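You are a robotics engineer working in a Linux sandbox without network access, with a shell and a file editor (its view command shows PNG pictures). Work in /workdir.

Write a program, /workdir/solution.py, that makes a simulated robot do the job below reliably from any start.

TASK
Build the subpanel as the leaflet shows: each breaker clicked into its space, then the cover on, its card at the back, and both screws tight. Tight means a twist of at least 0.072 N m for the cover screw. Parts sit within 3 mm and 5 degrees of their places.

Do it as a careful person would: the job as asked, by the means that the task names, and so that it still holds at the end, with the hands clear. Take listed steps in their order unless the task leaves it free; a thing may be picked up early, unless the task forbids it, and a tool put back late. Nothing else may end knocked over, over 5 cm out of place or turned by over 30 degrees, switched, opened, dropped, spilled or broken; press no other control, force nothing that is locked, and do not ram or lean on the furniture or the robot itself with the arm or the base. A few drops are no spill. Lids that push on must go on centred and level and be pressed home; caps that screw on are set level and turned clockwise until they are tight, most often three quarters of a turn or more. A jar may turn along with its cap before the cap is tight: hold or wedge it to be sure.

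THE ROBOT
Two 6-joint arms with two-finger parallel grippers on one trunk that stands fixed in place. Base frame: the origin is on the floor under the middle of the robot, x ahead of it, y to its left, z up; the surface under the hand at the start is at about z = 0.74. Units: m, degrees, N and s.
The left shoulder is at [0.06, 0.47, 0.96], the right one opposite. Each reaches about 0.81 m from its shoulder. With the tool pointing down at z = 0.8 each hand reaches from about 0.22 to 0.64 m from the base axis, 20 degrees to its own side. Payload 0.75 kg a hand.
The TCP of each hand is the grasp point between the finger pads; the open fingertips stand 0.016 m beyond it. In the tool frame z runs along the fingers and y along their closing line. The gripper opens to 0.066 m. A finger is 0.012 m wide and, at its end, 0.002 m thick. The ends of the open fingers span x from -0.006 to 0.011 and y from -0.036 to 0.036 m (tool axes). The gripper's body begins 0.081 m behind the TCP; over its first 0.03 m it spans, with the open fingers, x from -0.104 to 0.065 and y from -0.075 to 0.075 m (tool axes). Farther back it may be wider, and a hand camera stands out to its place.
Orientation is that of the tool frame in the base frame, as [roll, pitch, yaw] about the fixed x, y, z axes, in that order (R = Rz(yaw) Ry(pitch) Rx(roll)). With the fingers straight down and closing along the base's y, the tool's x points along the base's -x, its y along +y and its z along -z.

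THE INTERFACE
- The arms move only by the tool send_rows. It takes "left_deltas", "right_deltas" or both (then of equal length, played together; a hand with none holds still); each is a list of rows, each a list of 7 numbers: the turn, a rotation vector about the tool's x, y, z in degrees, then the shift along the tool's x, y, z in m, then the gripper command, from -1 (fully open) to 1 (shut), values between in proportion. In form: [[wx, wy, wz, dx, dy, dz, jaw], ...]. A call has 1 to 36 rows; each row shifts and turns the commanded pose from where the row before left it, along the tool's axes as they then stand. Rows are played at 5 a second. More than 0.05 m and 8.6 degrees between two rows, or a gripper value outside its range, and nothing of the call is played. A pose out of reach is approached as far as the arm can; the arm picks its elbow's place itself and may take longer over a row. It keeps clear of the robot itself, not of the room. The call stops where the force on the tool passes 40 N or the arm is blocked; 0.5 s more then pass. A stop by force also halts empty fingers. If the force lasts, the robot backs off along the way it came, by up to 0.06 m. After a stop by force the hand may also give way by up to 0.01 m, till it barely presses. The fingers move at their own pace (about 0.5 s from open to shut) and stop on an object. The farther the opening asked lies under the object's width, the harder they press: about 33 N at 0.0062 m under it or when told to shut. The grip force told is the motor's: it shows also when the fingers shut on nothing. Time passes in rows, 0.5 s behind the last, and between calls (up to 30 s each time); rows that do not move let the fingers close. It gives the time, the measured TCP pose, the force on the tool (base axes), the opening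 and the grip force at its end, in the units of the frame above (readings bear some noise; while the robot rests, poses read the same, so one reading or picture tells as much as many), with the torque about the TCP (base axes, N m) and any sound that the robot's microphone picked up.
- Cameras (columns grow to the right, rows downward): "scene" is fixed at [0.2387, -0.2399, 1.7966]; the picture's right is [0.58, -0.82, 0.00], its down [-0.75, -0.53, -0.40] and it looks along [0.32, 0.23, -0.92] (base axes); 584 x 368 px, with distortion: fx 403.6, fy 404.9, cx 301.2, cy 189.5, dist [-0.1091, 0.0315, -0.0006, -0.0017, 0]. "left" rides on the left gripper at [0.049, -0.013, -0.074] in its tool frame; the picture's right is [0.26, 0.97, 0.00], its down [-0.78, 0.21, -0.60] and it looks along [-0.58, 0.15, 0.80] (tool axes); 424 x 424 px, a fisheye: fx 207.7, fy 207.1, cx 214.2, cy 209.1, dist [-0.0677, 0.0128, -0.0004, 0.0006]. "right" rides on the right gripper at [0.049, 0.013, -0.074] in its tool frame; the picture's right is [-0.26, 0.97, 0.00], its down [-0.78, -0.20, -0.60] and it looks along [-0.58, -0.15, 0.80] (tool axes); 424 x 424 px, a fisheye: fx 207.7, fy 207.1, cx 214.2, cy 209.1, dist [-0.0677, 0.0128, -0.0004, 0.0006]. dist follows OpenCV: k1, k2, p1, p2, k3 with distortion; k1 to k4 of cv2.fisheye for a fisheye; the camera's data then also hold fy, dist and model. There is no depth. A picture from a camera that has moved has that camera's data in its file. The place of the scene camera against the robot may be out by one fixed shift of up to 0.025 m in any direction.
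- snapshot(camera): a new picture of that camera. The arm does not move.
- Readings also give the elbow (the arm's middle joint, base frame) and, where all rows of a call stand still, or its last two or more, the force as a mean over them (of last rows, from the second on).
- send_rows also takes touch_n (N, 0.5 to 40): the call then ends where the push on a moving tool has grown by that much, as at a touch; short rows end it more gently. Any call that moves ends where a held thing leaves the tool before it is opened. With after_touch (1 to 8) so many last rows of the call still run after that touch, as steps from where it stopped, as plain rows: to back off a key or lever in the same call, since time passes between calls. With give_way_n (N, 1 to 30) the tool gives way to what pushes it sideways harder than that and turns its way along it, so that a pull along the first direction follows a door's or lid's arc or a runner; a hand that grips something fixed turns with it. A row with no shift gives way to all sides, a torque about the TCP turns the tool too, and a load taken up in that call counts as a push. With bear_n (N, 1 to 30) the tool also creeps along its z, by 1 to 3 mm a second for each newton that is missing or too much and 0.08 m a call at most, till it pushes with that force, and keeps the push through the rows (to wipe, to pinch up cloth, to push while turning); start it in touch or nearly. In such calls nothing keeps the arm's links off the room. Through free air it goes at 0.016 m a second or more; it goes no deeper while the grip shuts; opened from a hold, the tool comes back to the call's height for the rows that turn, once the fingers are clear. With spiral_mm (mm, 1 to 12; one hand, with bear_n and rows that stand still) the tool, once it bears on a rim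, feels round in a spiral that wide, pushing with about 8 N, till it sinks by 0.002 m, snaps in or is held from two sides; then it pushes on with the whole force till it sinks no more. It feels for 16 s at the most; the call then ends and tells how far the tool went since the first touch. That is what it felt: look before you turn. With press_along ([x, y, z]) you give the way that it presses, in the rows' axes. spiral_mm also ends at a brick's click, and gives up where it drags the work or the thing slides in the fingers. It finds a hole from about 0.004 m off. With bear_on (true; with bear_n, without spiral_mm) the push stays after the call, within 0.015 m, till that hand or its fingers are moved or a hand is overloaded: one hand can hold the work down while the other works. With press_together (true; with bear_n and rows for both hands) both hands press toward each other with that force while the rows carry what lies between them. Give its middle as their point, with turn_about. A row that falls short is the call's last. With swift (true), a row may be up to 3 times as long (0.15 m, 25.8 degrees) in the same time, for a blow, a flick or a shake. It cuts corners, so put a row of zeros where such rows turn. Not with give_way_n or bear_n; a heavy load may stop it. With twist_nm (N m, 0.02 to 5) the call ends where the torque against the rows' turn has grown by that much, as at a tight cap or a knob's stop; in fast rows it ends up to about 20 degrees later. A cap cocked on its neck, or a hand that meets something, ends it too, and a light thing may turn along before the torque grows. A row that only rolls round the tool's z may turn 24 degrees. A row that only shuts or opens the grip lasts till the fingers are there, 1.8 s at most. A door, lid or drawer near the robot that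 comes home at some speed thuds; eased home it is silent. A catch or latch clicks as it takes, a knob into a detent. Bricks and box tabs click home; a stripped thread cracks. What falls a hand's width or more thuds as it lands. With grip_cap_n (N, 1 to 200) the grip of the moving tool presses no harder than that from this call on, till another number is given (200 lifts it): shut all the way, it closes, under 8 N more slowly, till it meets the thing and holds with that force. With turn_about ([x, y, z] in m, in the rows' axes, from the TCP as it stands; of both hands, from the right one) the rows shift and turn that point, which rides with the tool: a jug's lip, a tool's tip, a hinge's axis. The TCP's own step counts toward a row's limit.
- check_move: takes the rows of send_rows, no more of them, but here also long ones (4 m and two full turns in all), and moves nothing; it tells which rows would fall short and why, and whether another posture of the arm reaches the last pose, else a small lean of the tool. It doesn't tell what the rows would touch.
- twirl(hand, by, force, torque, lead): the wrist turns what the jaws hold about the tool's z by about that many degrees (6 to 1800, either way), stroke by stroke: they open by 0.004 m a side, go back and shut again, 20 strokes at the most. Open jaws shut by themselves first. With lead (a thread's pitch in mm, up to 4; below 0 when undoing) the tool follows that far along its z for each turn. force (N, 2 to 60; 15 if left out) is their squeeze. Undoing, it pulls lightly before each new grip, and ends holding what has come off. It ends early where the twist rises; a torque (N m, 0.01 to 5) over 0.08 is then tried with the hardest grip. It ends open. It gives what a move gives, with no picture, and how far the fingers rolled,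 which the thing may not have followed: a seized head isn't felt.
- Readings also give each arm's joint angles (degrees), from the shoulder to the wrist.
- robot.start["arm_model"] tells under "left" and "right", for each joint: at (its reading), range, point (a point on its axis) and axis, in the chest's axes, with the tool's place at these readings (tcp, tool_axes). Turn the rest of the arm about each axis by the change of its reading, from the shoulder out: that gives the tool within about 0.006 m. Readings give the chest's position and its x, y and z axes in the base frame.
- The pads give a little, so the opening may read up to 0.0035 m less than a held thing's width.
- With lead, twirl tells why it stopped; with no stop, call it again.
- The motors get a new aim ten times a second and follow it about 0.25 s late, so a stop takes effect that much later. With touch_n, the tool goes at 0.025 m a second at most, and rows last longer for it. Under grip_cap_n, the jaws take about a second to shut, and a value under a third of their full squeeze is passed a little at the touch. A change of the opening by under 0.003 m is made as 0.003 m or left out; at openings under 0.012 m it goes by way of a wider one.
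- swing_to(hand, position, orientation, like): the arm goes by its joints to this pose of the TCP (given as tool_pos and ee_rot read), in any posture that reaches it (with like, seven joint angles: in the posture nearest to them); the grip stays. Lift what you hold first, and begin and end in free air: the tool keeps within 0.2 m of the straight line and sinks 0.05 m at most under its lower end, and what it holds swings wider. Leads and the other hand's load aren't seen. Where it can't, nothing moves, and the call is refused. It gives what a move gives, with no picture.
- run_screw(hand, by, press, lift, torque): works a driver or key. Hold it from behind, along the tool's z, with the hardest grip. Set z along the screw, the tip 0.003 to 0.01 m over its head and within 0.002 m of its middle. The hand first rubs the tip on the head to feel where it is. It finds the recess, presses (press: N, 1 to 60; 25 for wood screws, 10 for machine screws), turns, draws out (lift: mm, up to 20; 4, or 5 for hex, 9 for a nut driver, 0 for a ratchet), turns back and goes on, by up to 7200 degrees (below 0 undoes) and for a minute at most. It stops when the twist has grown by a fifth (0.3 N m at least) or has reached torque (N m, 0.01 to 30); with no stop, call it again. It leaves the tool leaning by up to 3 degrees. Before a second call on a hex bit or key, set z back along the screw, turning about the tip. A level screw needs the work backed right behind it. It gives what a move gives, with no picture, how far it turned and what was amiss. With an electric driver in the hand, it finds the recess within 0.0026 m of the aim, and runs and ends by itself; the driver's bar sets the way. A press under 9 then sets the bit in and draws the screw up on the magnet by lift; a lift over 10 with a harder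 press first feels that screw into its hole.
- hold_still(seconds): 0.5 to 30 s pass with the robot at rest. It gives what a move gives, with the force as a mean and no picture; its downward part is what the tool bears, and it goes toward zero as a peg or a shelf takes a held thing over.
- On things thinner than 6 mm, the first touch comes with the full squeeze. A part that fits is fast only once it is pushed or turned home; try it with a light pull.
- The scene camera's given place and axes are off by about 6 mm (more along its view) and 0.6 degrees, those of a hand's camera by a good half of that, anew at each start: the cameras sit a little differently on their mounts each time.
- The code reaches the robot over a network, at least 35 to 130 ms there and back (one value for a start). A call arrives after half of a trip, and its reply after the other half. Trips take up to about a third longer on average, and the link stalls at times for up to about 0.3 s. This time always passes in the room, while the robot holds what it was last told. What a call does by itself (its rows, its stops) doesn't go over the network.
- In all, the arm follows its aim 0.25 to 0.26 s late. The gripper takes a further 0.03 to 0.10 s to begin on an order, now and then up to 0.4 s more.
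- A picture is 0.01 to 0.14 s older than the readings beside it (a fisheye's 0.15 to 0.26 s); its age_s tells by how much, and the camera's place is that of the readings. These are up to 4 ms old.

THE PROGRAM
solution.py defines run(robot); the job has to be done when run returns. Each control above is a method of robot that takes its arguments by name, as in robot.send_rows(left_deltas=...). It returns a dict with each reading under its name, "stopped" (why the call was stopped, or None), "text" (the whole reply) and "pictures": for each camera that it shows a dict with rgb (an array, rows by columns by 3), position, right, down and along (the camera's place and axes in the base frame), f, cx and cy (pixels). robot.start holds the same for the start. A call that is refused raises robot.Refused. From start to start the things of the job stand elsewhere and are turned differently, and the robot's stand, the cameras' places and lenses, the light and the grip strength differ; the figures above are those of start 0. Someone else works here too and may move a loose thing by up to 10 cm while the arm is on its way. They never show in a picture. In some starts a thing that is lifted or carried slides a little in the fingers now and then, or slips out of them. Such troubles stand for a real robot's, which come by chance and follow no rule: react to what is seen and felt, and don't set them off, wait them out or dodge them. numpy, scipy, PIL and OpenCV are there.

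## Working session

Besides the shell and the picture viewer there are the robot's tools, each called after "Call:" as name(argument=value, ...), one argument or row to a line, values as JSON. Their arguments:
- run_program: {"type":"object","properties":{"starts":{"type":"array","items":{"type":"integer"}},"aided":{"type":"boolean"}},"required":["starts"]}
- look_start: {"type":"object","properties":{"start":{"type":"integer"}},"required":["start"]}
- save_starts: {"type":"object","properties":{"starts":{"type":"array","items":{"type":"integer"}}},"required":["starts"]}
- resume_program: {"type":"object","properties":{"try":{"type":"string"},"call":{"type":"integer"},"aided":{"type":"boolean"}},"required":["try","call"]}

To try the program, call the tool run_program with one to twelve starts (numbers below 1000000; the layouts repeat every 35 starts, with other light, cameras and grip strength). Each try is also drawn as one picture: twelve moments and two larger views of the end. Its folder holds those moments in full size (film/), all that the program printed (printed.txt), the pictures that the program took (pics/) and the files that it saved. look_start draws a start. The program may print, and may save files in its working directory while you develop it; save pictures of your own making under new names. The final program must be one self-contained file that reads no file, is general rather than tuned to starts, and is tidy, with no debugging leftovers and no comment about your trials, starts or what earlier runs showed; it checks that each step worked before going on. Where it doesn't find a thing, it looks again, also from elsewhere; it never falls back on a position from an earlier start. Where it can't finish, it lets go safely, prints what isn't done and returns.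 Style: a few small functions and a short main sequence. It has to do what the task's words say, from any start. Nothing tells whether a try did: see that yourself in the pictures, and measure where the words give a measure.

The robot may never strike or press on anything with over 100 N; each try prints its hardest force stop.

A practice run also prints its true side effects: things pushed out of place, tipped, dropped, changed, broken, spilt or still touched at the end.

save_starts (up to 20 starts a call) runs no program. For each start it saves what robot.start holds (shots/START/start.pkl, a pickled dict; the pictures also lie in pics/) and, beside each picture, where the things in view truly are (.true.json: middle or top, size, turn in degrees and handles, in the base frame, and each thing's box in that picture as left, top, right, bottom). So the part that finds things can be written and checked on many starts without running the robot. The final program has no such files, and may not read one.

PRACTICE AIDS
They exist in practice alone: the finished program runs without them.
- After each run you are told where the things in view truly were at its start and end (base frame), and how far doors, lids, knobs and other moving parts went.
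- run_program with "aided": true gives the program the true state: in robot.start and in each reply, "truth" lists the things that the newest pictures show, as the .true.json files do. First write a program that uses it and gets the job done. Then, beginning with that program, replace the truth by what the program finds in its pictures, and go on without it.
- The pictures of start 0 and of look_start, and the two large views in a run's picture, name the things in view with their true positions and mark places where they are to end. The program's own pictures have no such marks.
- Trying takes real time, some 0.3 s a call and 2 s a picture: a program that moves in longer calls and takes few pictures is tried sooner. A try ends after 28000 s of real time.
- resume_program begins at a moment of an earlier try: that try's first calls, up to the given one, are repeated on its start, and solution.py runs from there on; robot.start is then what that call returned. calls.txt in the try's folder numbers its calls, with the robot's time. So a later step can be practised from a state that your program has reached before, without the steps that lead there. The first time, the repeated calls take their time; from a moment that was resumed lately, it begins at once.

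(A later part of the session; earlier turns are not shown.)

```bash
cd /workdir; wc -l src/*.py
```

```text
   194 src/a_geom.py
   162 src/b_arm.py
   113 src/c_calib.py
   152 src/d_shapes.py
    84 src/e_fit.py
   237 src/f_find.py
    92 src/f_hunt.py
   178 src/g_plan.py
   278 src/h_act.py
   185 src/i_arrange.py
    76 src/j_breakers.py
   136 src/k_cover.py
   127 src/l_screws.py
   240 src/m_driver.py
    18 src/n_main.py
     7 src/z_dev.py
  2279 total
```

```bash
cd /workdir; cat src/a_geom.py src/b_arm.py
```

```text
import collections
import contextlib
import copy
import functools
import itertools

import cv2
import numpy as np
from scipy.spatial import ConvexHull
from scipy.spatial.transform import Rotation

inv, norm = np.linalg.inv, np.linalg.norm
X, Y, Z = np.eye(3)
BENCH = 0.74
HANDS = ("left", "right")


# ---------------------------------------------------------------- frames

def rot(axis, degrees):
    x, y, z = axis
    c, s = np.cos(np.radians(degrees)), np.sin(np.radians(degrees))
    cross = np.array([[0, -z, y], [z, 0, -x], [-y, x, 0]])
    return np.eye(3) + s * cross + (1 - c) * cross @ cross


def turn(vector):
    """The rotation for a rotation vector in degrees."""
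    angle = norm(vector)
    return rot(np.asarray(vector) / angle, angle) if angle > 1e-9 else np.eye(3)


def rotvec(R):
    return Rotation.from_matrix(R[:3, :3]).as_rotvec(degrees=True)


def frame(R=np.eye(3), p=(0, 0, 0)):
    M = np.eye(4)
    M[:3, :3], M[:3, 3] = R, p
    return M


def shift(x, y, z):
    return frame(p=(x, y, z))


def apply(M, points):
    return np.asarray(points) @ M[:3, :3].T + M[:3, 3]


def unit(v):
    return v / norm(v, axis=-1, keepdims=True)


def wrap(degrees):
    return (degrees + 180) % 360 - 180


def heading(v):
    return np.degrees(np.arctan2(v[1], v[0]))


def gap(A, B):
    """Shift (m) and turn (degrees) that take frame A to frame B, in base axes."""
    return np.r_[B[:3, 3] - A[:3, 3], rotvec(B[:3, :3] @ A[:3, :3].T)]


def lifted(M, height):
    return shift(0, 0, height) @ M


def levelled(M, height):
    return frame(rot(Z, heading(M[:3, 0])), [*M[:2, 3], height])


def nudged(M, step):
    return frame(turn(step[3:]) @ M[:3, :3], M[:3, 3] + step[:3])


# ---------------------------------------------------------------- arm kinematics

SHOULDER = {"left": np.array([0.06, 0.47, 0.96]), "right": np.array([0.06, -0.47, 0.96])}
UPPER, FORE, WRIST = np.array([0.0595, 0, 0.3]), 0.3, 0.1997
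DOWN = np.diag([-1.0, 1.0, -1.0])


def links(hand, q):
    """Elbow, wrist and tool frame for six joint angles."""
    R = rot(Z, q[0]) @ rot(Y, q[1])
    elbow = SHOULDER[hand] + R @ UPPER
    R = R @ rot(Y, q[2])
    wrist = elbow + FORE * R[:, 2]
    R = R @ rot(Z, q[3]) @ rot(Y, q[4]) @ rot(Z, q[5])
    return elbow, wrist, frame(R, wrist + WRIST * R[:, 2])


def forward(hand, q):
    return links(hand, q)[2]


def stretch(hand, M):
    return norm(M[:3, 3] - WRIST * M[:3, 2] - SHOULDER[hand])


def inverse(hand, M):
    """Joint angles for a tool frame, elbow up and wrist bent downward."""
    w = M[:3, 3] - WRIST * M[:3, 2] - SHOULDER[hand]
    upper, offset = norm(UPPER), np.arctan2(UPPER[0], UPPER[2])
    bend = np.arccos(np.clip((w @ w - upper ** 2 - FORE ** 2) / (2 * upper * FORE), -1, 1))
    lift = np.arctan2(norm(w[:2]), w[2]) - np.arctan2(FORE * np.sin(bend), upper + FORE * np.cos(bend))
    q = np.array([heading(w), np.degrees(lift - offset), np.degrees(bend + offset)])
    R = (rot(Z, q[0]) @ rot(Y, q[1] + q[2])).T @ M[:3, :3]
    return np.r_[q, heading(R[:, 2]), np.degrees(np.arccos(np.clip(R[2, 2], -1, 1))),
                 heading([-R[2, 0], R[2, 1]])]


def pointing(hand, p, lean=0, side=0, roll=0):
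    """A tool frame at p that points down, leaning away from the shoulder and sideways."""
    away = heading(np.asarray(p) - SHOULDER[hand])
    return frame(rot(Z, away) @ rot(Y, -lean) @ rot(X, side) @ DOWN @ rot(Z, roll), p)


# ---------------------------------------------------------------- pictures

class View:
    """A hand camera's picture with the camera's frame (x right, y down, z along the view)."""

    def __init__(self, picture, hand, q, opening):
        self.rgb, self.hand, self.q, self.opening = picture["rgb"], hand, q, opening
        self.focal = np.array([picture["f"], picture["fy"]])
        self.centre = np.array([picture["cx"], picture["cy"]])
        self.dist = picture["dist"]
        self.camera = self.tool = None

    def tones(self):
        """The picture's tones, balanced so that its wood looks as usual."""
        wood = self.rgb[wooden(self.rgb)]
        usual = wood[wood.sum(1) >= np.median(wood.sum(1))] if len(wood) > 2000 else [PAINTS["wood"]]
        return tone(self.rgb * (PAINTS["wood"] / np.median(usual, axis=0)))

    def clear(self):
        """Where the picture shows the room and not the hand."""
        rays = self.rays(np.stack(np.meshgrid(*[np.arange(1.5, n, 4) for n in self.rgb.shape[1::-1]]), -1))
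        clear = trace(self, rays.reshape(-1, 3), [])[1].reshape(rays.shape[:2]) != HIDDEN
        return cv2.resize(cv2.erode(clear.astype(np.uint8), np.ones((3, 3))), self.rgb.shape[1::-1])

    def metal(self):
        """How much less warm than the wood around it each pixel is, from 0 to 1."""
        rgb = cv2.GaussianBlur(self.rgb, (0, 0), 0.6).astype(np.float32)
        warmth = (rgb[..., 0] - rgb[..., 2]) / (rgb.sum(-1) + 10)
        usual = cv2.medianBlur(np.uint8(np.clip(warmth * 500, 10, 255)), 41) / 500
        return np.float32(np.clip((0.85 - warmth / usual) / 0.5, 0, 1))

    def bent(self, angle):
        k, a2 = self.dist, angle * angle
        return 1 + a2 * (k[0] + a2 * (k[1] + a2 * (k[2] + a2 * k[3])))

    def pixels(self, points):
        c = (points - self.camera[:3, 3]) @ self.camera[:3, :3]
        r = np.hypot(c[..., 0], c[..., 1]) + 1e-12
        angle = np.arctan2(r, c[..., 2])
        scale = angle * self.bent(np.minimum(angle, 1.5)) / r
        return c[..., :2] * scale[..., None] * self.focal + self.centre

    def rays(self, pixels):
        xy = (pixels - self.centre) / self.focal
        r = angle = norm(xy, axis=-1, keepdims=True) + 1e-12
        for _ in range(8):
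            angle = r / self.bent(angle)
        return np.concatenate([xy / r * np.sin(angle), np.cos(angle)], -1) @ self.camera[:3, :3].T

    def on_plane(self, pixels, height):
        d = self.rays(pixels)
        return self.camera[:3, 3] + d * (height - self.camera[2, 3]) / np.minimum(d[..., 2:], -1e-3)


def camera_frame(picture):
    axes = np.array([picture["right"], picture["down"], picture["along"]]).T
    return frame(Rotation.from_matrix(axes).as_matrix(), picture["position"])


def sample(image, pixels, method=cv2.INTER_LINEAR):
    uv = np.asarray(pixels, np.float32)
    values = cv2.remap(image, uv.reshape(-1, uv.shape[-2] if uv.ndim > 2 else 1, 2), None, method)
    return values.reshape(uv.shape[:-1] + image.shape[2:])


def grid(x0, x1, y0, y1, cell, height=BENCH):
    x, y = np.meshgrid(np.arange(x0, x1, cell), np.arange(y0, y1, cell), indexing="ij")
    return np.stack([x, y, np.full_like(x, height)], -1)



# ---------------------------------------------------------------- arm control

OPEN = 0.066
POSE_WEIGHT = np.array([1000, 1000, 700, 0.5, 0.5, 0.6])
LIFT, ROLL = np.eye(6)[[1, 5]]
JOINT_SETS = np.array(list(itertools.product((0.0, 1.0), repeat=6)))[1:]
COMPLIANCE = np.array([0.3, 0.16, 0.14, 1.0, 1.0, 1.0])
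JOINT_JUMP = np.array([0.06, 0.12, 0.14, 0.17, 0.25, 0.2])


def read_pose(reply, hand):
    angles = Rotation.from_euler("xyz", reply[hand + "_ee_rot"], degrees=True)
    return frame(angles.as_matrix(), reply[hand + "_tool_pos"])


def read_joints(reply, hand):
    return inverse(hand, read_pose(reply, hand))


def lag(hand, q, side, load):
    """How far a joint's command has to lead it, against gravity and friction, when it turns to that side."""
    elbow, wrist, tool = links(hand, q)
    out = rot(Z, q[0])[:, 0]
    masses = np.array([0.3 * SHOULDER[hand] + 0.7 * elbow, 0.45 * elbow + 0.55 * wrist,
                       wrist + 0.075 * tool[:3, 2]]) @ out
    shoulder = np.array([7.5, 7.5, 7.5 + 2 * load]) @ (masses - SHOULDER[hand] @ out)
    forearm = 7.5 * np.sum(masses[1:] - elbow @ out)
    sag = np.array([0, -0.18 * shoulder, -0.12 * forearm, 0, 0, 0])
    return sag + side * np.array([0.2, 0.54 + 0.085 * abs(shoulder), 0.48, 0.26, 0.28, 0.24])


def between(A, B, step=0.01, degrees=3):
    """Frames on the straight way from A to B."""
    way = gap(A, B)
    count = int(max(norm(way[:3]) / step, norm(way[3:]) / degrees)) + 1
    return [nudged(A, way * k / count) for k in range(1, count + 1)]


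class Arm:
    """One arm: `tool` is its true tool frame, `q` its joints as read and `command` what its motors were told."""

    def __init__(self, robot, hand):
        self.robot, self.hand, self.jaw, self.load, self.snaps, self.holding = robot, hand, -1.0, 0.0, 0, None
        self.mount = inv(read_pose(robot.start, hand)) @ camera_frame(robot.start["pictures"][hand])
        self.error, self.bias, self.side = np.zeros(12), np.zeros(6), np.ones(6)
        self.read(robot.start)
        self.command, self.unsure, self.parked, self.blocked = self.q, True, False, []
        self.carried, self.swivelled = (), False

    def read(self, reply):
        self.reply = reply
        self.snaps += "snap" in reply["text"]
        self.q = read_joints(reply, self.hand)
        self.opening = reply[self.hand + "_width"]
        self.force = np.array(reply[self.hand + "_contact_force"])
        self.twist = -read_pose(reply, self.hand)[:3, 2] @ reply[self.hand + "_torque"]

    @property
    def tool(self):
        return forward(self.hand, self.q + self.error[:6])

    def joints_for(self, M):
        return inverse(self.hand, M) - self.error[:6]

    def sync(self):
        """Sets the command outright, after a call that has changed it by an unknown amount."""
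        self.command, self.unsure = self.q + lag(self.hand, self.q, self.side, self.load) + self.bias, False
        M = forward(self.hand, self.command)
        angles = Rotation.from_matrix(M[:3, :3]).as_euler("xyz", degrees=True)
        mirror = [-1, 1, 1, 1, -1, 1, -1] if self.hand == "left" else 1
        with contextlib.suppress(self.robot.Refused):
            self.read(self.robot.swing_to(hand=self.hand, position=M[:3, 3].tolist(), orientation=angles.tolist(),
                                          like=(np.insert(self.command, 2, 0) * mirror).tolist()))

    def send(self, commands, **options):
        """Plays joint commands as rows; False if the call was stopped."""
        rows, last = [], forward(self.hand, self.command)
        for q in commands:
            for M in between(last, forward(self.hand, q), 0.048, 8.4):
                step, last = inv(last) @ M, M
                rows.append((np.r_[rotvec(step), step[:3, 3], self.jaw].tolist(), M))
        for first in range(0, len(rows), 36):
            steps, frames = zip(*rows[first:first + 36])
            try:
                self.read(self.robot.send_rows(**{self.hand + "_deltas": list(steps)}, **options))
            except self.robot.Refused as refusal:
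                log("REFUSED", refusal)
                return False
            self.command = inverse(self.hand, frames[-1])
            if self.reply["stopped"] or "out of reach" in self.reply["text"]:
                self.command = self.q + lag(self.hand, self.q, self.side, self.load) + self.bias
                self.unsure = True
                return False
        return True

    def follow(self, path, extra=0.0, free=True, **options):
        """Takes the joints along a path. In free air it also learns what is left of their lag."""
        commands, at, run = [self.command], self.q.copy(), np.zeros(6)
        for q in path:
            moving = abs(q - at) > 0.04
            side = np.where(moving, np.sign(q - at), self.side)
            run = run * (side == self.side) + moving * abs(q - at)
            at, self.side = np.where(moving, q, at), side
            commands.append(np.where(moving, q + lag(self.hand, q, side, self.load) + self.bias + extra, commands[-1]))
        done = self.send(commands[1:] + commands[-1:] * 2, **options)
        if done and free:
            self.bias += np.where(run > 0.5, 0.45, 0) * np.clip(at - self.q, -1, 1)
        return done

    def line(self, M, step=0.01, **options):
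        return self.follow([self.joints_for(F) for F in between(self.tool, M, step, 300 * step)], **options)

    def jacobian(self, point=np.eye(4)):
        """The shift (m) and turn of a point on the tool for a degree of each joint."""
        moved = [forward(self.hand, self.q + self.error[:6] + step) for step in np.eye(6) * 0.01]
        return np.array([gap(self.tool @ point, M @ point) for M in moved]).T * 100

    def press(self, path, force):
        """Aims at tool frames one after the other while it leans on with a force."""
        torque, commands, last = np.degrees(force @ self.jacobian()[:3]), [], self.q
        for M in path:
            q = self.joints_for(M)
            side = np.where(abs(q - last) > 0.1, np.sign(q - last), np.clip(torque, -1, 1))
            commands.append(q + lag(self.hand, q, side, self.load) + self.bias + COMPLIANCE * torque)
            last = q
        return self.send(commands + commands[-1:] * 2)

    def settle(self, M, within=0.8, tries=8, point=np.eye(4), weight=np.diag(POSE_WEIGHT), sets=JOINT_SETS):
        """Brings the tool to within so many mm of a frame, turning as few of the sticky joints as will do."""
        extra = np.zeros(6)
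        for _ in range(tries):
            miss = weight @ gap(self.tool @ point, M @ point)
            if norm(miss[:2]) < within and abs(miss[2]) < 1.5 * within and norm(miss[3:]) < max(0.8, within / 2):
                break
            J = weight @ self.jacobian(point)
            steps = np.linalg.pinv(J * sets[:, None, :]) @ miss
            cost = ((steps @ J.T - miss) ** 2).sum(1) + sets @ (JOINT_JUMP * norm(J, axis=0)) ** 2
            goal = self.q + steps[cost.argmin()]
            self.follow([goal], extra, free=False)
            extra += 0.6 * (goal - self.q) * sets[cost.argmin()]
        return norm(gap(self.tool, M)[:3]) * 1000

    def grip(self, opening, **options):
        self.jaw = 1 - 2 * opening / OPEN
        self.send([self.command] * 2, **options)
        return self.opening

    def picture(self):
        return self.robot.snapshot(camera=self.hand)["pictures"][self.hand]

    def view(self, picture):
        view = View(picture, self.hand, inverse(self.hand, camera_frame(picture) @ inv(self.mount)), self.opening)
        posed(view, self.mount, self.error)
        return view

    def rest(self):
        self.send([self.command] * 3)

    def look(self):
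        return self.view(self.picture())
```

```bash
cd /workdir; cat src/l_screws.py src/m_driver.py src/n_main.py src/z_dev.py
```

```text
# ---------------------------------------------------------------- the screws

NARROW = 0.016
TAPS = np.array([(0, 0), (0.8, 0), (-0.8, 0), (0, 0.9), (0, -0.9), (1.6, 0), (-1.6, 0), (1, 1.5), (-1, -1.5), (-1, 1.5), (1, -1.5)]) / 1000


def hole(side):
    """Where in the box a screw's hole meets the cover's face."""
    return LID @ shift(0, side * BOSS / 1000, SHEET / 1000)


def over_hole(shop, grip, side):
    """A screw's frame in the box, tip on the cover's face, that gives the right hand the most room with this grip."""
    arm, box, options = shop.right, shop.one("box"), []
    for yaw in range(0, 360, 5):
        M = box.pose @ hole(side) @ frame(rot(Z, yaw)) @ grip.frame
        if reaches(arm, lifted(M, 0.02), 5) and reaches(arm, lifted(M, -0.01), 5):
            room = hand_at(lifted(M, -0.009), NARROW).room(shop.named("box", "stand", "leaflet"), 0.002)
            options.append((-room, strain(arm, M), yaw))
    if not options or min(options)[0] > 0.002:
        raise Setback("the hand does not reach the screw hole")
    log("facing", min(options), arm.joints_for(box.pose @ hole(side) @ frame(rot(Z, min(options)[2])) @ grip.frame))
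    return hole(side) @ frame(rot(Z, min(options)[2]))


def screw_grip(shop, screw, others, margin=0.003):
    """A grip from which the right hand's camera looks along the screw, or None."""
    grips = [grip for grip in (grips_for(screw) if upright(screw) else screw_grips(43))[1::2]
             if reaches(shop.right, screw.pose @ grip.frame, 1000 * margin) and can_grip(shop.right, screw, grip, others, margin)]
    return min(grips, key=lambda grip: strain(shop.right, screw.pose @ grip.frame), default=None)


def fetch_screw(shop):
    """A screw that lies fit to be taken, with the grip for it."""
    for _ in range(6):
        screws = shop.named("screw")
        for screw in screws:
            grip = screw_grip(shop, screw, shop.others(screw))
            if grip:
                return screw, grip
        if not (any(move(shop, screw, [None], screw_grip, home={"left": (0.5, 0), "right": (0.46, -0.42)}) for screw in screws)
                or any(make_room(shop, screw) for screw in screws) or any(shove(shop, screw) for screw in screws)):
            break
    raise Setback("no screw can be taken")


def tap_in(arm, M):
    """Lowers a held screw on its hole and sweeps its tip about while it sinks; tells whether it went in."""
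    def depth():
        return M[2, 3] - arm.tool[2, 3]
    arm.line(lifted(M, 0.002), 0.002, free=False)
    arm.settle(lifted(M, 0.002), 0.5, 3)
    log("hover", gap(M, arm.tool) * [1000, 1000, 1000, 1, 1, 1], arm.force)
    for aim in (0.002, 0.004, 0.006, 0.008):
        arm.line(lifted(M, -aim), 0.001, free=False)
        if depth() < aim - 0.001:
            arm.send([arm.command + [0, 0, 0, 0, 0, 4 * np.sin(np.radians(angle))] for angle in range(30, 361, 30)])
        log("  tap", aim, gap(M, arm.tool) * [1000, 1000, 1000, 1, 1, 1], arm.force)
        if depth() < aim - 0.0025:
            break
    return depth() > 0.0055


def enter_screw(shop, side):
    arm, box, (screw, grip) = shop.right, shop.one("box"), fetch_screw(shop)
    grip = take(shop, arm, screw, grip)
    place = over_hole(shop, grip, side) @ grip.frame
    travel(shop, arm, lifted(box.pose @ place, 0.02), [(screw, grip)])
    for height in (0.008, 0.004):
        sight_in(shop, arm, screw, grip)
        advance(arm, lifted(box.pose @ place, height), 0.004)
    onward = unit((box.pose @ place)[:3, 2] * [1, 1, 0])
    for along, across in TAPS:
        M = shift(*along * onward + across * np.cross(Z, onward)) @ box.pose @ place
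        if tap_in(arm, M):
            let_go(arm, grip._replace(opening=NARROW))
            note(shop, arm.look(), screw.at(box.pose @ hole(side) @ shift(0, 0, -0.011)), "entered")
            shop.screws[side] = "entered"
            shop.use_up(screw)
            return checkpoint(shop, f"in{side}")
        arm.line(lifted(arm.tool, M[2, 3] + 0.004 - arm.tool[2, 3]), 0.002, free=False)
        sight_in(shop, arm, screw, grip)
    raise Setback("the screw does not find its hole")


def twirl(arm, M):
    """Pinches a screw's head and turns it clockwise; gives the angle and whether it met resistance."""
    if norm(gap(arm.tool, M)[:2]) > 0.003:
        arm.line(lifted(M, 0.012))
    arm.line(M, 0.004)
    arm.settle(M, 0.8, 4)
    a = gap(M, arm.tool)[:3] * 1000
    start, pinched = arm.q[5], abs(arm.grip(0) - 0.0075) < 0.002
    w = arm.opening
    free = pinched and arm.send([arm.command + ROLL * angle for angle in range(50, 301, 50)], twist_nm=0.09)
    angle = arm.q[5] - start
    log("twirl", a.round(1), w, round(angle), free, (gap(M, arm.tool)[:3] * 1000).round(1), round(arm.twist, 2), (arm.reply["stopped"] or "")[30:60])
    arm.grip(NARROW)
    if not free:
        arm.line(lifted(arm.tool, 0.012), 0.004, free=False)
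    arm.follow([arm.q - ROLL * back for back in np.linspace(0, angle, 8)[1:]])
    return angle, not free


def run_down(shop, side):
    """Runs an entered screw down with the fingertips till its head meets the cover."""
    arm, box, turned, stops = shop.right, shop.one("box"), 0, 0

    def over(height):
        return pointing(arm.hand, (box.pose @ hole(side))[:3, 3] + (0.0175 + height) * Z, roll=-150)
    arm.grip(NARROW)
    travel(shop, arm, over(0.03))
    confirm(shop, arm.look(), box)
    advance(arm, over(0.014))
    arm.settle(over(0.014), 1, 3)
    while turned < 2700 and stops < (2 if turned > 1900 else 4):
        confirm(shop, arm.look(), box)
        angle, stopped = twirl(arm, over(0))
        turned, stops = turned + angle, stops + stopped
    arm.line(over(0.04))
    note(shop, arm.look(), Thing("screw", SCREW, box.pose @ hole(side) @ shift(0, 0, -0.0185)), "run down", turned)
    shop.screws[side] = "down" if turned > 20 else "loose"
    if shop.screws[side] == "loose":
        shop.kit.append(Thing("screw", SCREW, np.eye(4)))
        raise Setback("a screw is not in its hole")


# ---------------------------------------------------------------- the screwdriver

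POINT = -0.102 * Z
PADS = shift(0.005, 0, 0.004)
DRIVING_Y = -0.185
STROKE = 170
BEARING = 7
TIGHT = 0.22
AIMS = np.array([(0, 0), (0, 0), (0, 2), (0, -2), (2, 0), (-2, 0)]) / 1000


def push_box(shop):
    """Pushes the closed box along by its left wall, till the right hand reaches both screws with the driver."""
    arm = shop.left
    for _ in range(4):
        box = shop.one("box")
        way = shift(0, DRIVING_Y - box.pose[1, 3], 0)
        if way[1, 3] > -0.025:
            return
        grip = min(pinches((0, 138.5, 35), rot(X, -50) @ -Z, X, 0, 66), key=lambda grip: strain(arm, box.pose @ grip.frame))
        clear_away(shop, [zone([box, box.at(box.pose @ way @ way), hand_at(backed(box.pose @ grip.frame, 0.035), OPEN)])])
        arm.grip(OPEN)
        travel(shop, arm, backed(box.pose @ grip.frame, 0.035))
        arm.line(box.pose @ way @ grip.frame, 0.006, free=False)
        log("pushed", gap(box.pose @ way @ grip.frame, arm.tool) * [1000, 1000, 1000, 1, 1, 1], arm.force)
        box.pose = box.pose @ shift(0, apply(inv(box.pose @ grip.frame), arm.tool[:3, 3]) @ grip.frame[1, :3], 0)
        arm.line(backed(arm.tool, 0.04), free=False)
        travel(shop, shop.right, next(vantages(shop.right, apply(box.pose, (0, 0, 0.07)), 0.22, shop.things)))
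        confirm(shop, shop.right.look(), box, SEEN_BEFORE * 2, AROUND)
    raise Setback("the box cannot be pushed along")


def driver_grip(shop, driver, others, margin=0.003):
    """A grip on the handle in which the right hand leans toward the driver's point, or None."""
    grips = [grip for tilt in (45, 35, 25) for toward in [rot(Y, -tilt) @ -X] for grip in sorted(
        pinches(63 * Z + 9 * toward, toward, Y, 32, 14), key=lambda grip: strain(shop.right, driver.pose @ grip.frame))]
    return next((grip for grip in grips if reaches(shop.right, driver.pose @ grip.frame, 1000 * margin)
                 and can_grip(shop.right, driver, grip, others, margin)), None)


def fetch_driver(shop):
    for _ in range(4):
        driver = shop.one("driver")
        grip = driver_grip(shop, driver, shop.others(driver))
        if grip:
            return driver, grip
        if not (move(shop, driver, [X], driver_grip, home={"left": (0.5, 0), "right": (0.45, -0.5)})
                or make_room(shop, driver) or shove(shop, driver)):
            break
    raise Setback("the screwdriver cannot be taken")


def swivelled(grip, degrees):
    """The grip once the thing has turned about the fingers' closing line."""
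    return grip._replace(frame=grip.frame @ PADS @ frame(rot(Y, -degrees)) @ inv(PADS))


def point_at(place, R, grip):
    """The tool frame, turned by R, that has the held driver's point at a place."""
    return frame(R, place - R @ apply(inv(grip.frame), POINT))


def straighten(shop, driver, grip):
    """Swivels the held driver against the box's end wall till its point is on the hand's axis; gives the new grip."""
    arm, box, (x, _, z) = shop.right, shop.one("box"), apply(inv(grip.frame), POINT)
    R, wall = box.pose[:3, :3] @ rot(Z, -90 * np.sign(x)) @ DOWN, apply(box.pose, (0, -0.141, 0.045))
    grips = [swivelled(grip, angle) for angle in np.linspace(0, -heading((z, x)), int(abs(x) / 0.005) + 2)]
    travel(shop, arm, point_at(wall - 0.025 * box.pose[:3, 1], R, grip), [(driver, grip)])
    check_hold(arm, driver, grip)
    arm.carried, arm.swivelled = [(driver, grips[-1])], True
    path = between(arm.tool, point_at(wall, R, grip), 0.005) + [point_at(wall, R, grip) for grip in grips]
    arm.follow([arm.joints_for(M) for M in path], free=False)
    arm.line(shift(*-0.04 * box.pose[:3, 1]) @ arm.tool, free=False)
    return grips[-1]


def black_point(view, guess):
    """Where, level with a guess, the driver's black point shows against the bench."""
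    places = guess + grid(-0.025, 0.025, -0.025, 0.025, 0.0004, 0).reshape(-1, 3)
    side, light = unit(np.cross(Z, guess - view.camera[:3, 3])), view.tones[..., 0].copy()

    def shade(across, heights):
        offsets = [(a * side + z * Z) / 1000 for a, z in itertools.product(across, heights)]
        return sample(light, view.pixels(places[:, None] + offsets)).mean(1)
    contrast = np.min([shade([0], (-5, -7)), shade([5], (0, 4)), shade([-5], (0, 4))], axis=0) - shade((-1, 0, 1), (1, 3, 5))
    near = norm(places - places[contrast.argmax()], axis=1) < 0.005
    return np.average(places[near], axis=0, weights=np.maximum(contrast[near] - 0.7 * contrast.max(), 1e-9))


def watch_point(shop, driver, grip, spot):
    """The circle that the left camera sees the driver's point run as the wrist rolls: its radius and its height."""
    arm, length = shop.right, apply(inv(grip.frame), POINT)[2]
    shown = [pointing("right", spot + length * Z, roll=roll) for roll in (135, 45, -45, -135)]
    around = shop.others(driver) + [hand_at(M, arm.opening) for M in shown]
    M = next((M for M in vantages(shop.left, spot + 0.02 * Z, 0.15, around) if hand_at(M, OPEN).middle[1] > spot[1] + 0.06), None)
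    if M is None:
        return None
    travel(shop, shop.left, M)
    shop.left.parked = True
    travel(shop, arm, shown[0], [(driver, grip)])
    turns, offsets = [], []
    for M in shown:
        arm.line(M, 0.027)
        arm.rest()
        check_hold(arm, driver, grip)
        axis, view = apply(arm.tool, length * Z), shop.left.look()
        turns += list(np.c_[arm.tool[:2, :2], np.eye(2)])
        offsets += list((black_point(view, axis) - axis)[:2])
        note(shop, view, driver.at(arm.tool @ inv(grip.frame)), "side")
    park(shop, arm)
    park(shop, shop.left)
    circle, sight_line = np.linalg.lstsq(turns, offsets, rcond=None)[0], axis - view.camera[:3, 3]
    longer = circle[2:] @ sight_line[:2] * sight_line[2] / (sight_line[:2] @ sight_line[:2])
    log("circle", circle * 1000, (turns @ circle - offsets) * 1000, "length", length * 1000, longer * 1000, sight_line, arm.opening)
    return np.r_[circle[:2], length + longer] if abs(turns @ circle - offsets).max() < 0.002 else None


def find_point(shop, driver, grip):
    """The grip on the driver, with its point measured and near the hand's axis."""
    for x, y in ((0.16, 0.03), (0.17, -0.01), (0.15, 0.06)) * 2:
        if abs(apply(inv(grip.frame), POINT)[0]) > 0.012:
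            grip = straighten(shop, driver, grip)
        before, point = apply(inv(grip.frame), POINT), watch_point(shop, driver, grip, apply(shop.one("box").pose, (x, y, 0.035)))
        if point is not None:
            R = Rotation.align_vectors([PADS[:3, 3] - point], [Z])[0].as_matrix()
            grip = grip._replace(frame=shift(*POINT) @ inv(frame(R, point)))
            if abs(point[0]) < 0.012 and abs(point - before)[2] < 0.006:
                return grip
    raise Setback("the screwdriver's point is not seen")


class Driving:
    """The held driver upright over a screw. Only the shoulder raises and lowers it, so that its point keeps its way."""

    def __init__(self, shop, driver, grip, side):
        self.arm, self.driver, self.grip, self.slack, self.touched = shop.right, driver, grip, np.zeros(6), False
        self.point, self.head = inv(grip.frame) @ shift(*POINT), shop.one("box").pose @ hole(side)
        self.yaw = min(range(0, 360, 3), key=lambda yaw: abs(self.arm.joints_for(self.over(0.02, yaw=yaw))[5] + STROKE / 2))
        travel(shop, self.arm, self.over(0.03, yaw=self.yaw), [(driver, grip)])
        driver.pose = self.arm.tool @ inv(grip.frame)
        confirm(shop, self.arm.look(), shop.one("box"))
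        self.head = shop.one("box").pose @ hole(side) @ shift(0, 0, 0.003)

    def over(self, height, offset=(0, 0), yaw=0):
        return self.head @ frame(rot(Z, yaw), (*offset, height)) @ inv(self.point)

    @property
    def height(self):
        return (self.arm.tool @ self.point)[2, 3] - self.head[2, 3]

    def dip(self, height, slack=0.0):
        """Takes the point to a height over the head; gives by how much the shoulder fell short."""
        goal = self.arm.q + LIFT * (height - self.height) / self.arm.jacobian(self.point)[2, 1]
        self.arm.follow(np.linspace(self.arm.q, goal, 3)[1:], slack, free=False)
        return slack + LIFT * (goal - self.arm.q)

    def aim(self, offset):
        """Sets the point on a way that the shoulder alone will take down to the head."""
        arm, M = self.arm, self.over(0, offset, self.yaw)
        way = arm.jacobian(self.point)[:3, 1]
        arm.line(shift(*0.028 * way / way[2]) @ M, 0.006)
        self.slack = self.dip(0.008 if self.touched else 0.012, self.dip(0.018))
        weight = np.diag([1000, 1000, 0, 0.3, 0.3, 0.1])
        weight[:2, 2] = -1000 * way[:2] / way[2]
        arm.settle(M, 0.6, 8, self.point, weight, JOINT_SETS[JOINT_SETS[:, 1] == 0])
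        log("aimed", np.multiply(offset, 1000), (weight @ gap(M @ self.point, arm.tool @ self.point)).round(1), round(self.height * 1000, 1), self.slack[1].round(2))

    def bear(self, angle, place=None):
        """Bears down while it turns the driver clockwise with its point kept at a place."""
        arm, J = self.arm, self.arm.jacobian(self.point)
        path = np.linspace(arm.q, arm.q + ROLL * angle, int(abs(angle) / 8) + 2)[1:]
        path[:, 1] -= COMPLIANCE[1] * BEARING * np.degrees(J[2, 1])
        for q in path if angle else ():
            M = forward(arm.hand, q * (1 - LIFT) + arm.q * LIFT + arm.error[:6]) @ self.point
            q[[0, 4]] += np.linalg.solve(J[:2, [0, 4]], place - M[:2, 3])
        arm.follow(path, self.slack, free=False)
        check_hold(arm, self.driver, self.grip)

    def tighten(self, offset):
        """Sets the point on the head, turns it and draws it out; tells whether the screw got tight."""
        arm, heights, twists = self.arm, [1, 1], [0, 0]
        self.aim(offset)
        while len(heights) < 12 and -0.012 < self.height < heights[-2] - 0.0008:
            heights.append(self.height)
            self.bear(0)
        start, place, T = arm.q[5], (arm.tool @ self.point)[:2, 3], []
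        log("  set", (np.array(heights[2:] + [self.height]) * 1000).round(1), ((place - self.head[:2, 3]) * 1000).round(1), arm.force)
        self.head, self.touched = lifted(self.head, max(self.height, 0) if self.touched else self.height), True
        while arm.q[5] - start < STROKE + 40 * (twists[-1] > 0.08) and min(twists[-2:]) < TIGHT:
            self.bear(25 if twists[-1] < 0.08 else 5, place)
            twists.append(arm.twist)
            T.append(f"{arm.q[5] - start:.0f}:{arm.twist:.2f}/{self.height * 1000:.1f}")
        for _ in range(5):
            if arm.twist > 0.09:
                self.bear(-2.5, place)
        log("  turn", *T, "unwound", round(arm.q[5] - start), round(arm.twist, 2), arm.opening, arm.force, (((arm.tool @ self.point)[:2, 3] - place) * 1000).round(1))
        self.dip(0.02)
        return min(twists[-2:]) > TIGHT


def lay_down(shop, arm, driver, grip, place):
    """Sets the swivelled driver's point on the bench and lowers the hand till the grip is as it was at first."""
    M, side, now = place.pose @ grip.frame, np.sign(apply(inv(grip.frame), POINT)[0]), arm.carried[0][1]
    spot = apply(place.pose, POINT) * [1, 1, 0] + BENCH * Z
    path = [point_at(spot, M[:3, :3], swivelled(now, side * angle)) for angle in range(-6, 90, 2)]
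    path = [F for F in path if F[2, 3] > M[2, 3] + 0.001]
    travel(shop, arm, lifted(path[0], 0.02), arm.carried)
    arm.follow([arm.joints_for(F) for F in between(arm.tool, path[0], 0.005) + path], free=False)
    log("laid", gap(path[-1], arm.tool) * [1000, 1000, 1000, 1, 1, 1], arm.force)
    let_go(arm, grip)
    driver.pose = place.pose
    confirm(shop, arm.look(), driver, 2 * SEEN_BEFORE, AROUND)


def tighten_screws(shop):
    driver, grip = fetch_driver(shop)
    take(shop, shop.right, driver, grip)
    for side in (1, -1) * 3:
        if shop.screws[side] != "tight":
            grip = find_point(shop, driver, grip)
            work = Driving(shop, driver, grip, side)
            if any(work.tighten(offset) for offset in AIMS):
                shop.screws[side] = "tight"
    set_down(shop)
    if set(shop.screws.values()) != {"tight"}:
        raise Setback("a screw does not get tight")


def screw_cover(shop):
    for side in shop.screws:
        if shop.screws[side] == "loose":
            enter_screw(shop, side)
    push_box(shop)
    for side in shop.screws:
        if shop.screws[side] == "entered":
            run_down(shop, side)
    checkpoint(shop, "down")
    tighten_screws(shop)


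# ---------------------------------------------------------------- the job

KIT = ("box", "cover", "leaflet", "driver", "screw", "screw", *[colour for colour, _ in ORDER])
STEPS = [*[(f"the {colour} breaker at space {int(space)}", insert_breaker, colour, space) for colour, space in ORDER],
         ("the cover", put_cover_on), ("the screws", screw_cover)]


def run(robot):
    shop = Workshop(robot, KIT)
    for number, (_, step, *arguments) in enumerate(STEPS):
        if not persist(shop, step, *arguments):
            print("not done:", ", ".join(what for what, *_ in STEPS[number:]))
            break
        checkpoint(shop, number)
    for arm in shop.arms:
        park(shop, arm)


# ---- development only
def note(*a): pass
def log(*a): pass
def checkpoint(*a): pass
def keep(*a): pass
```

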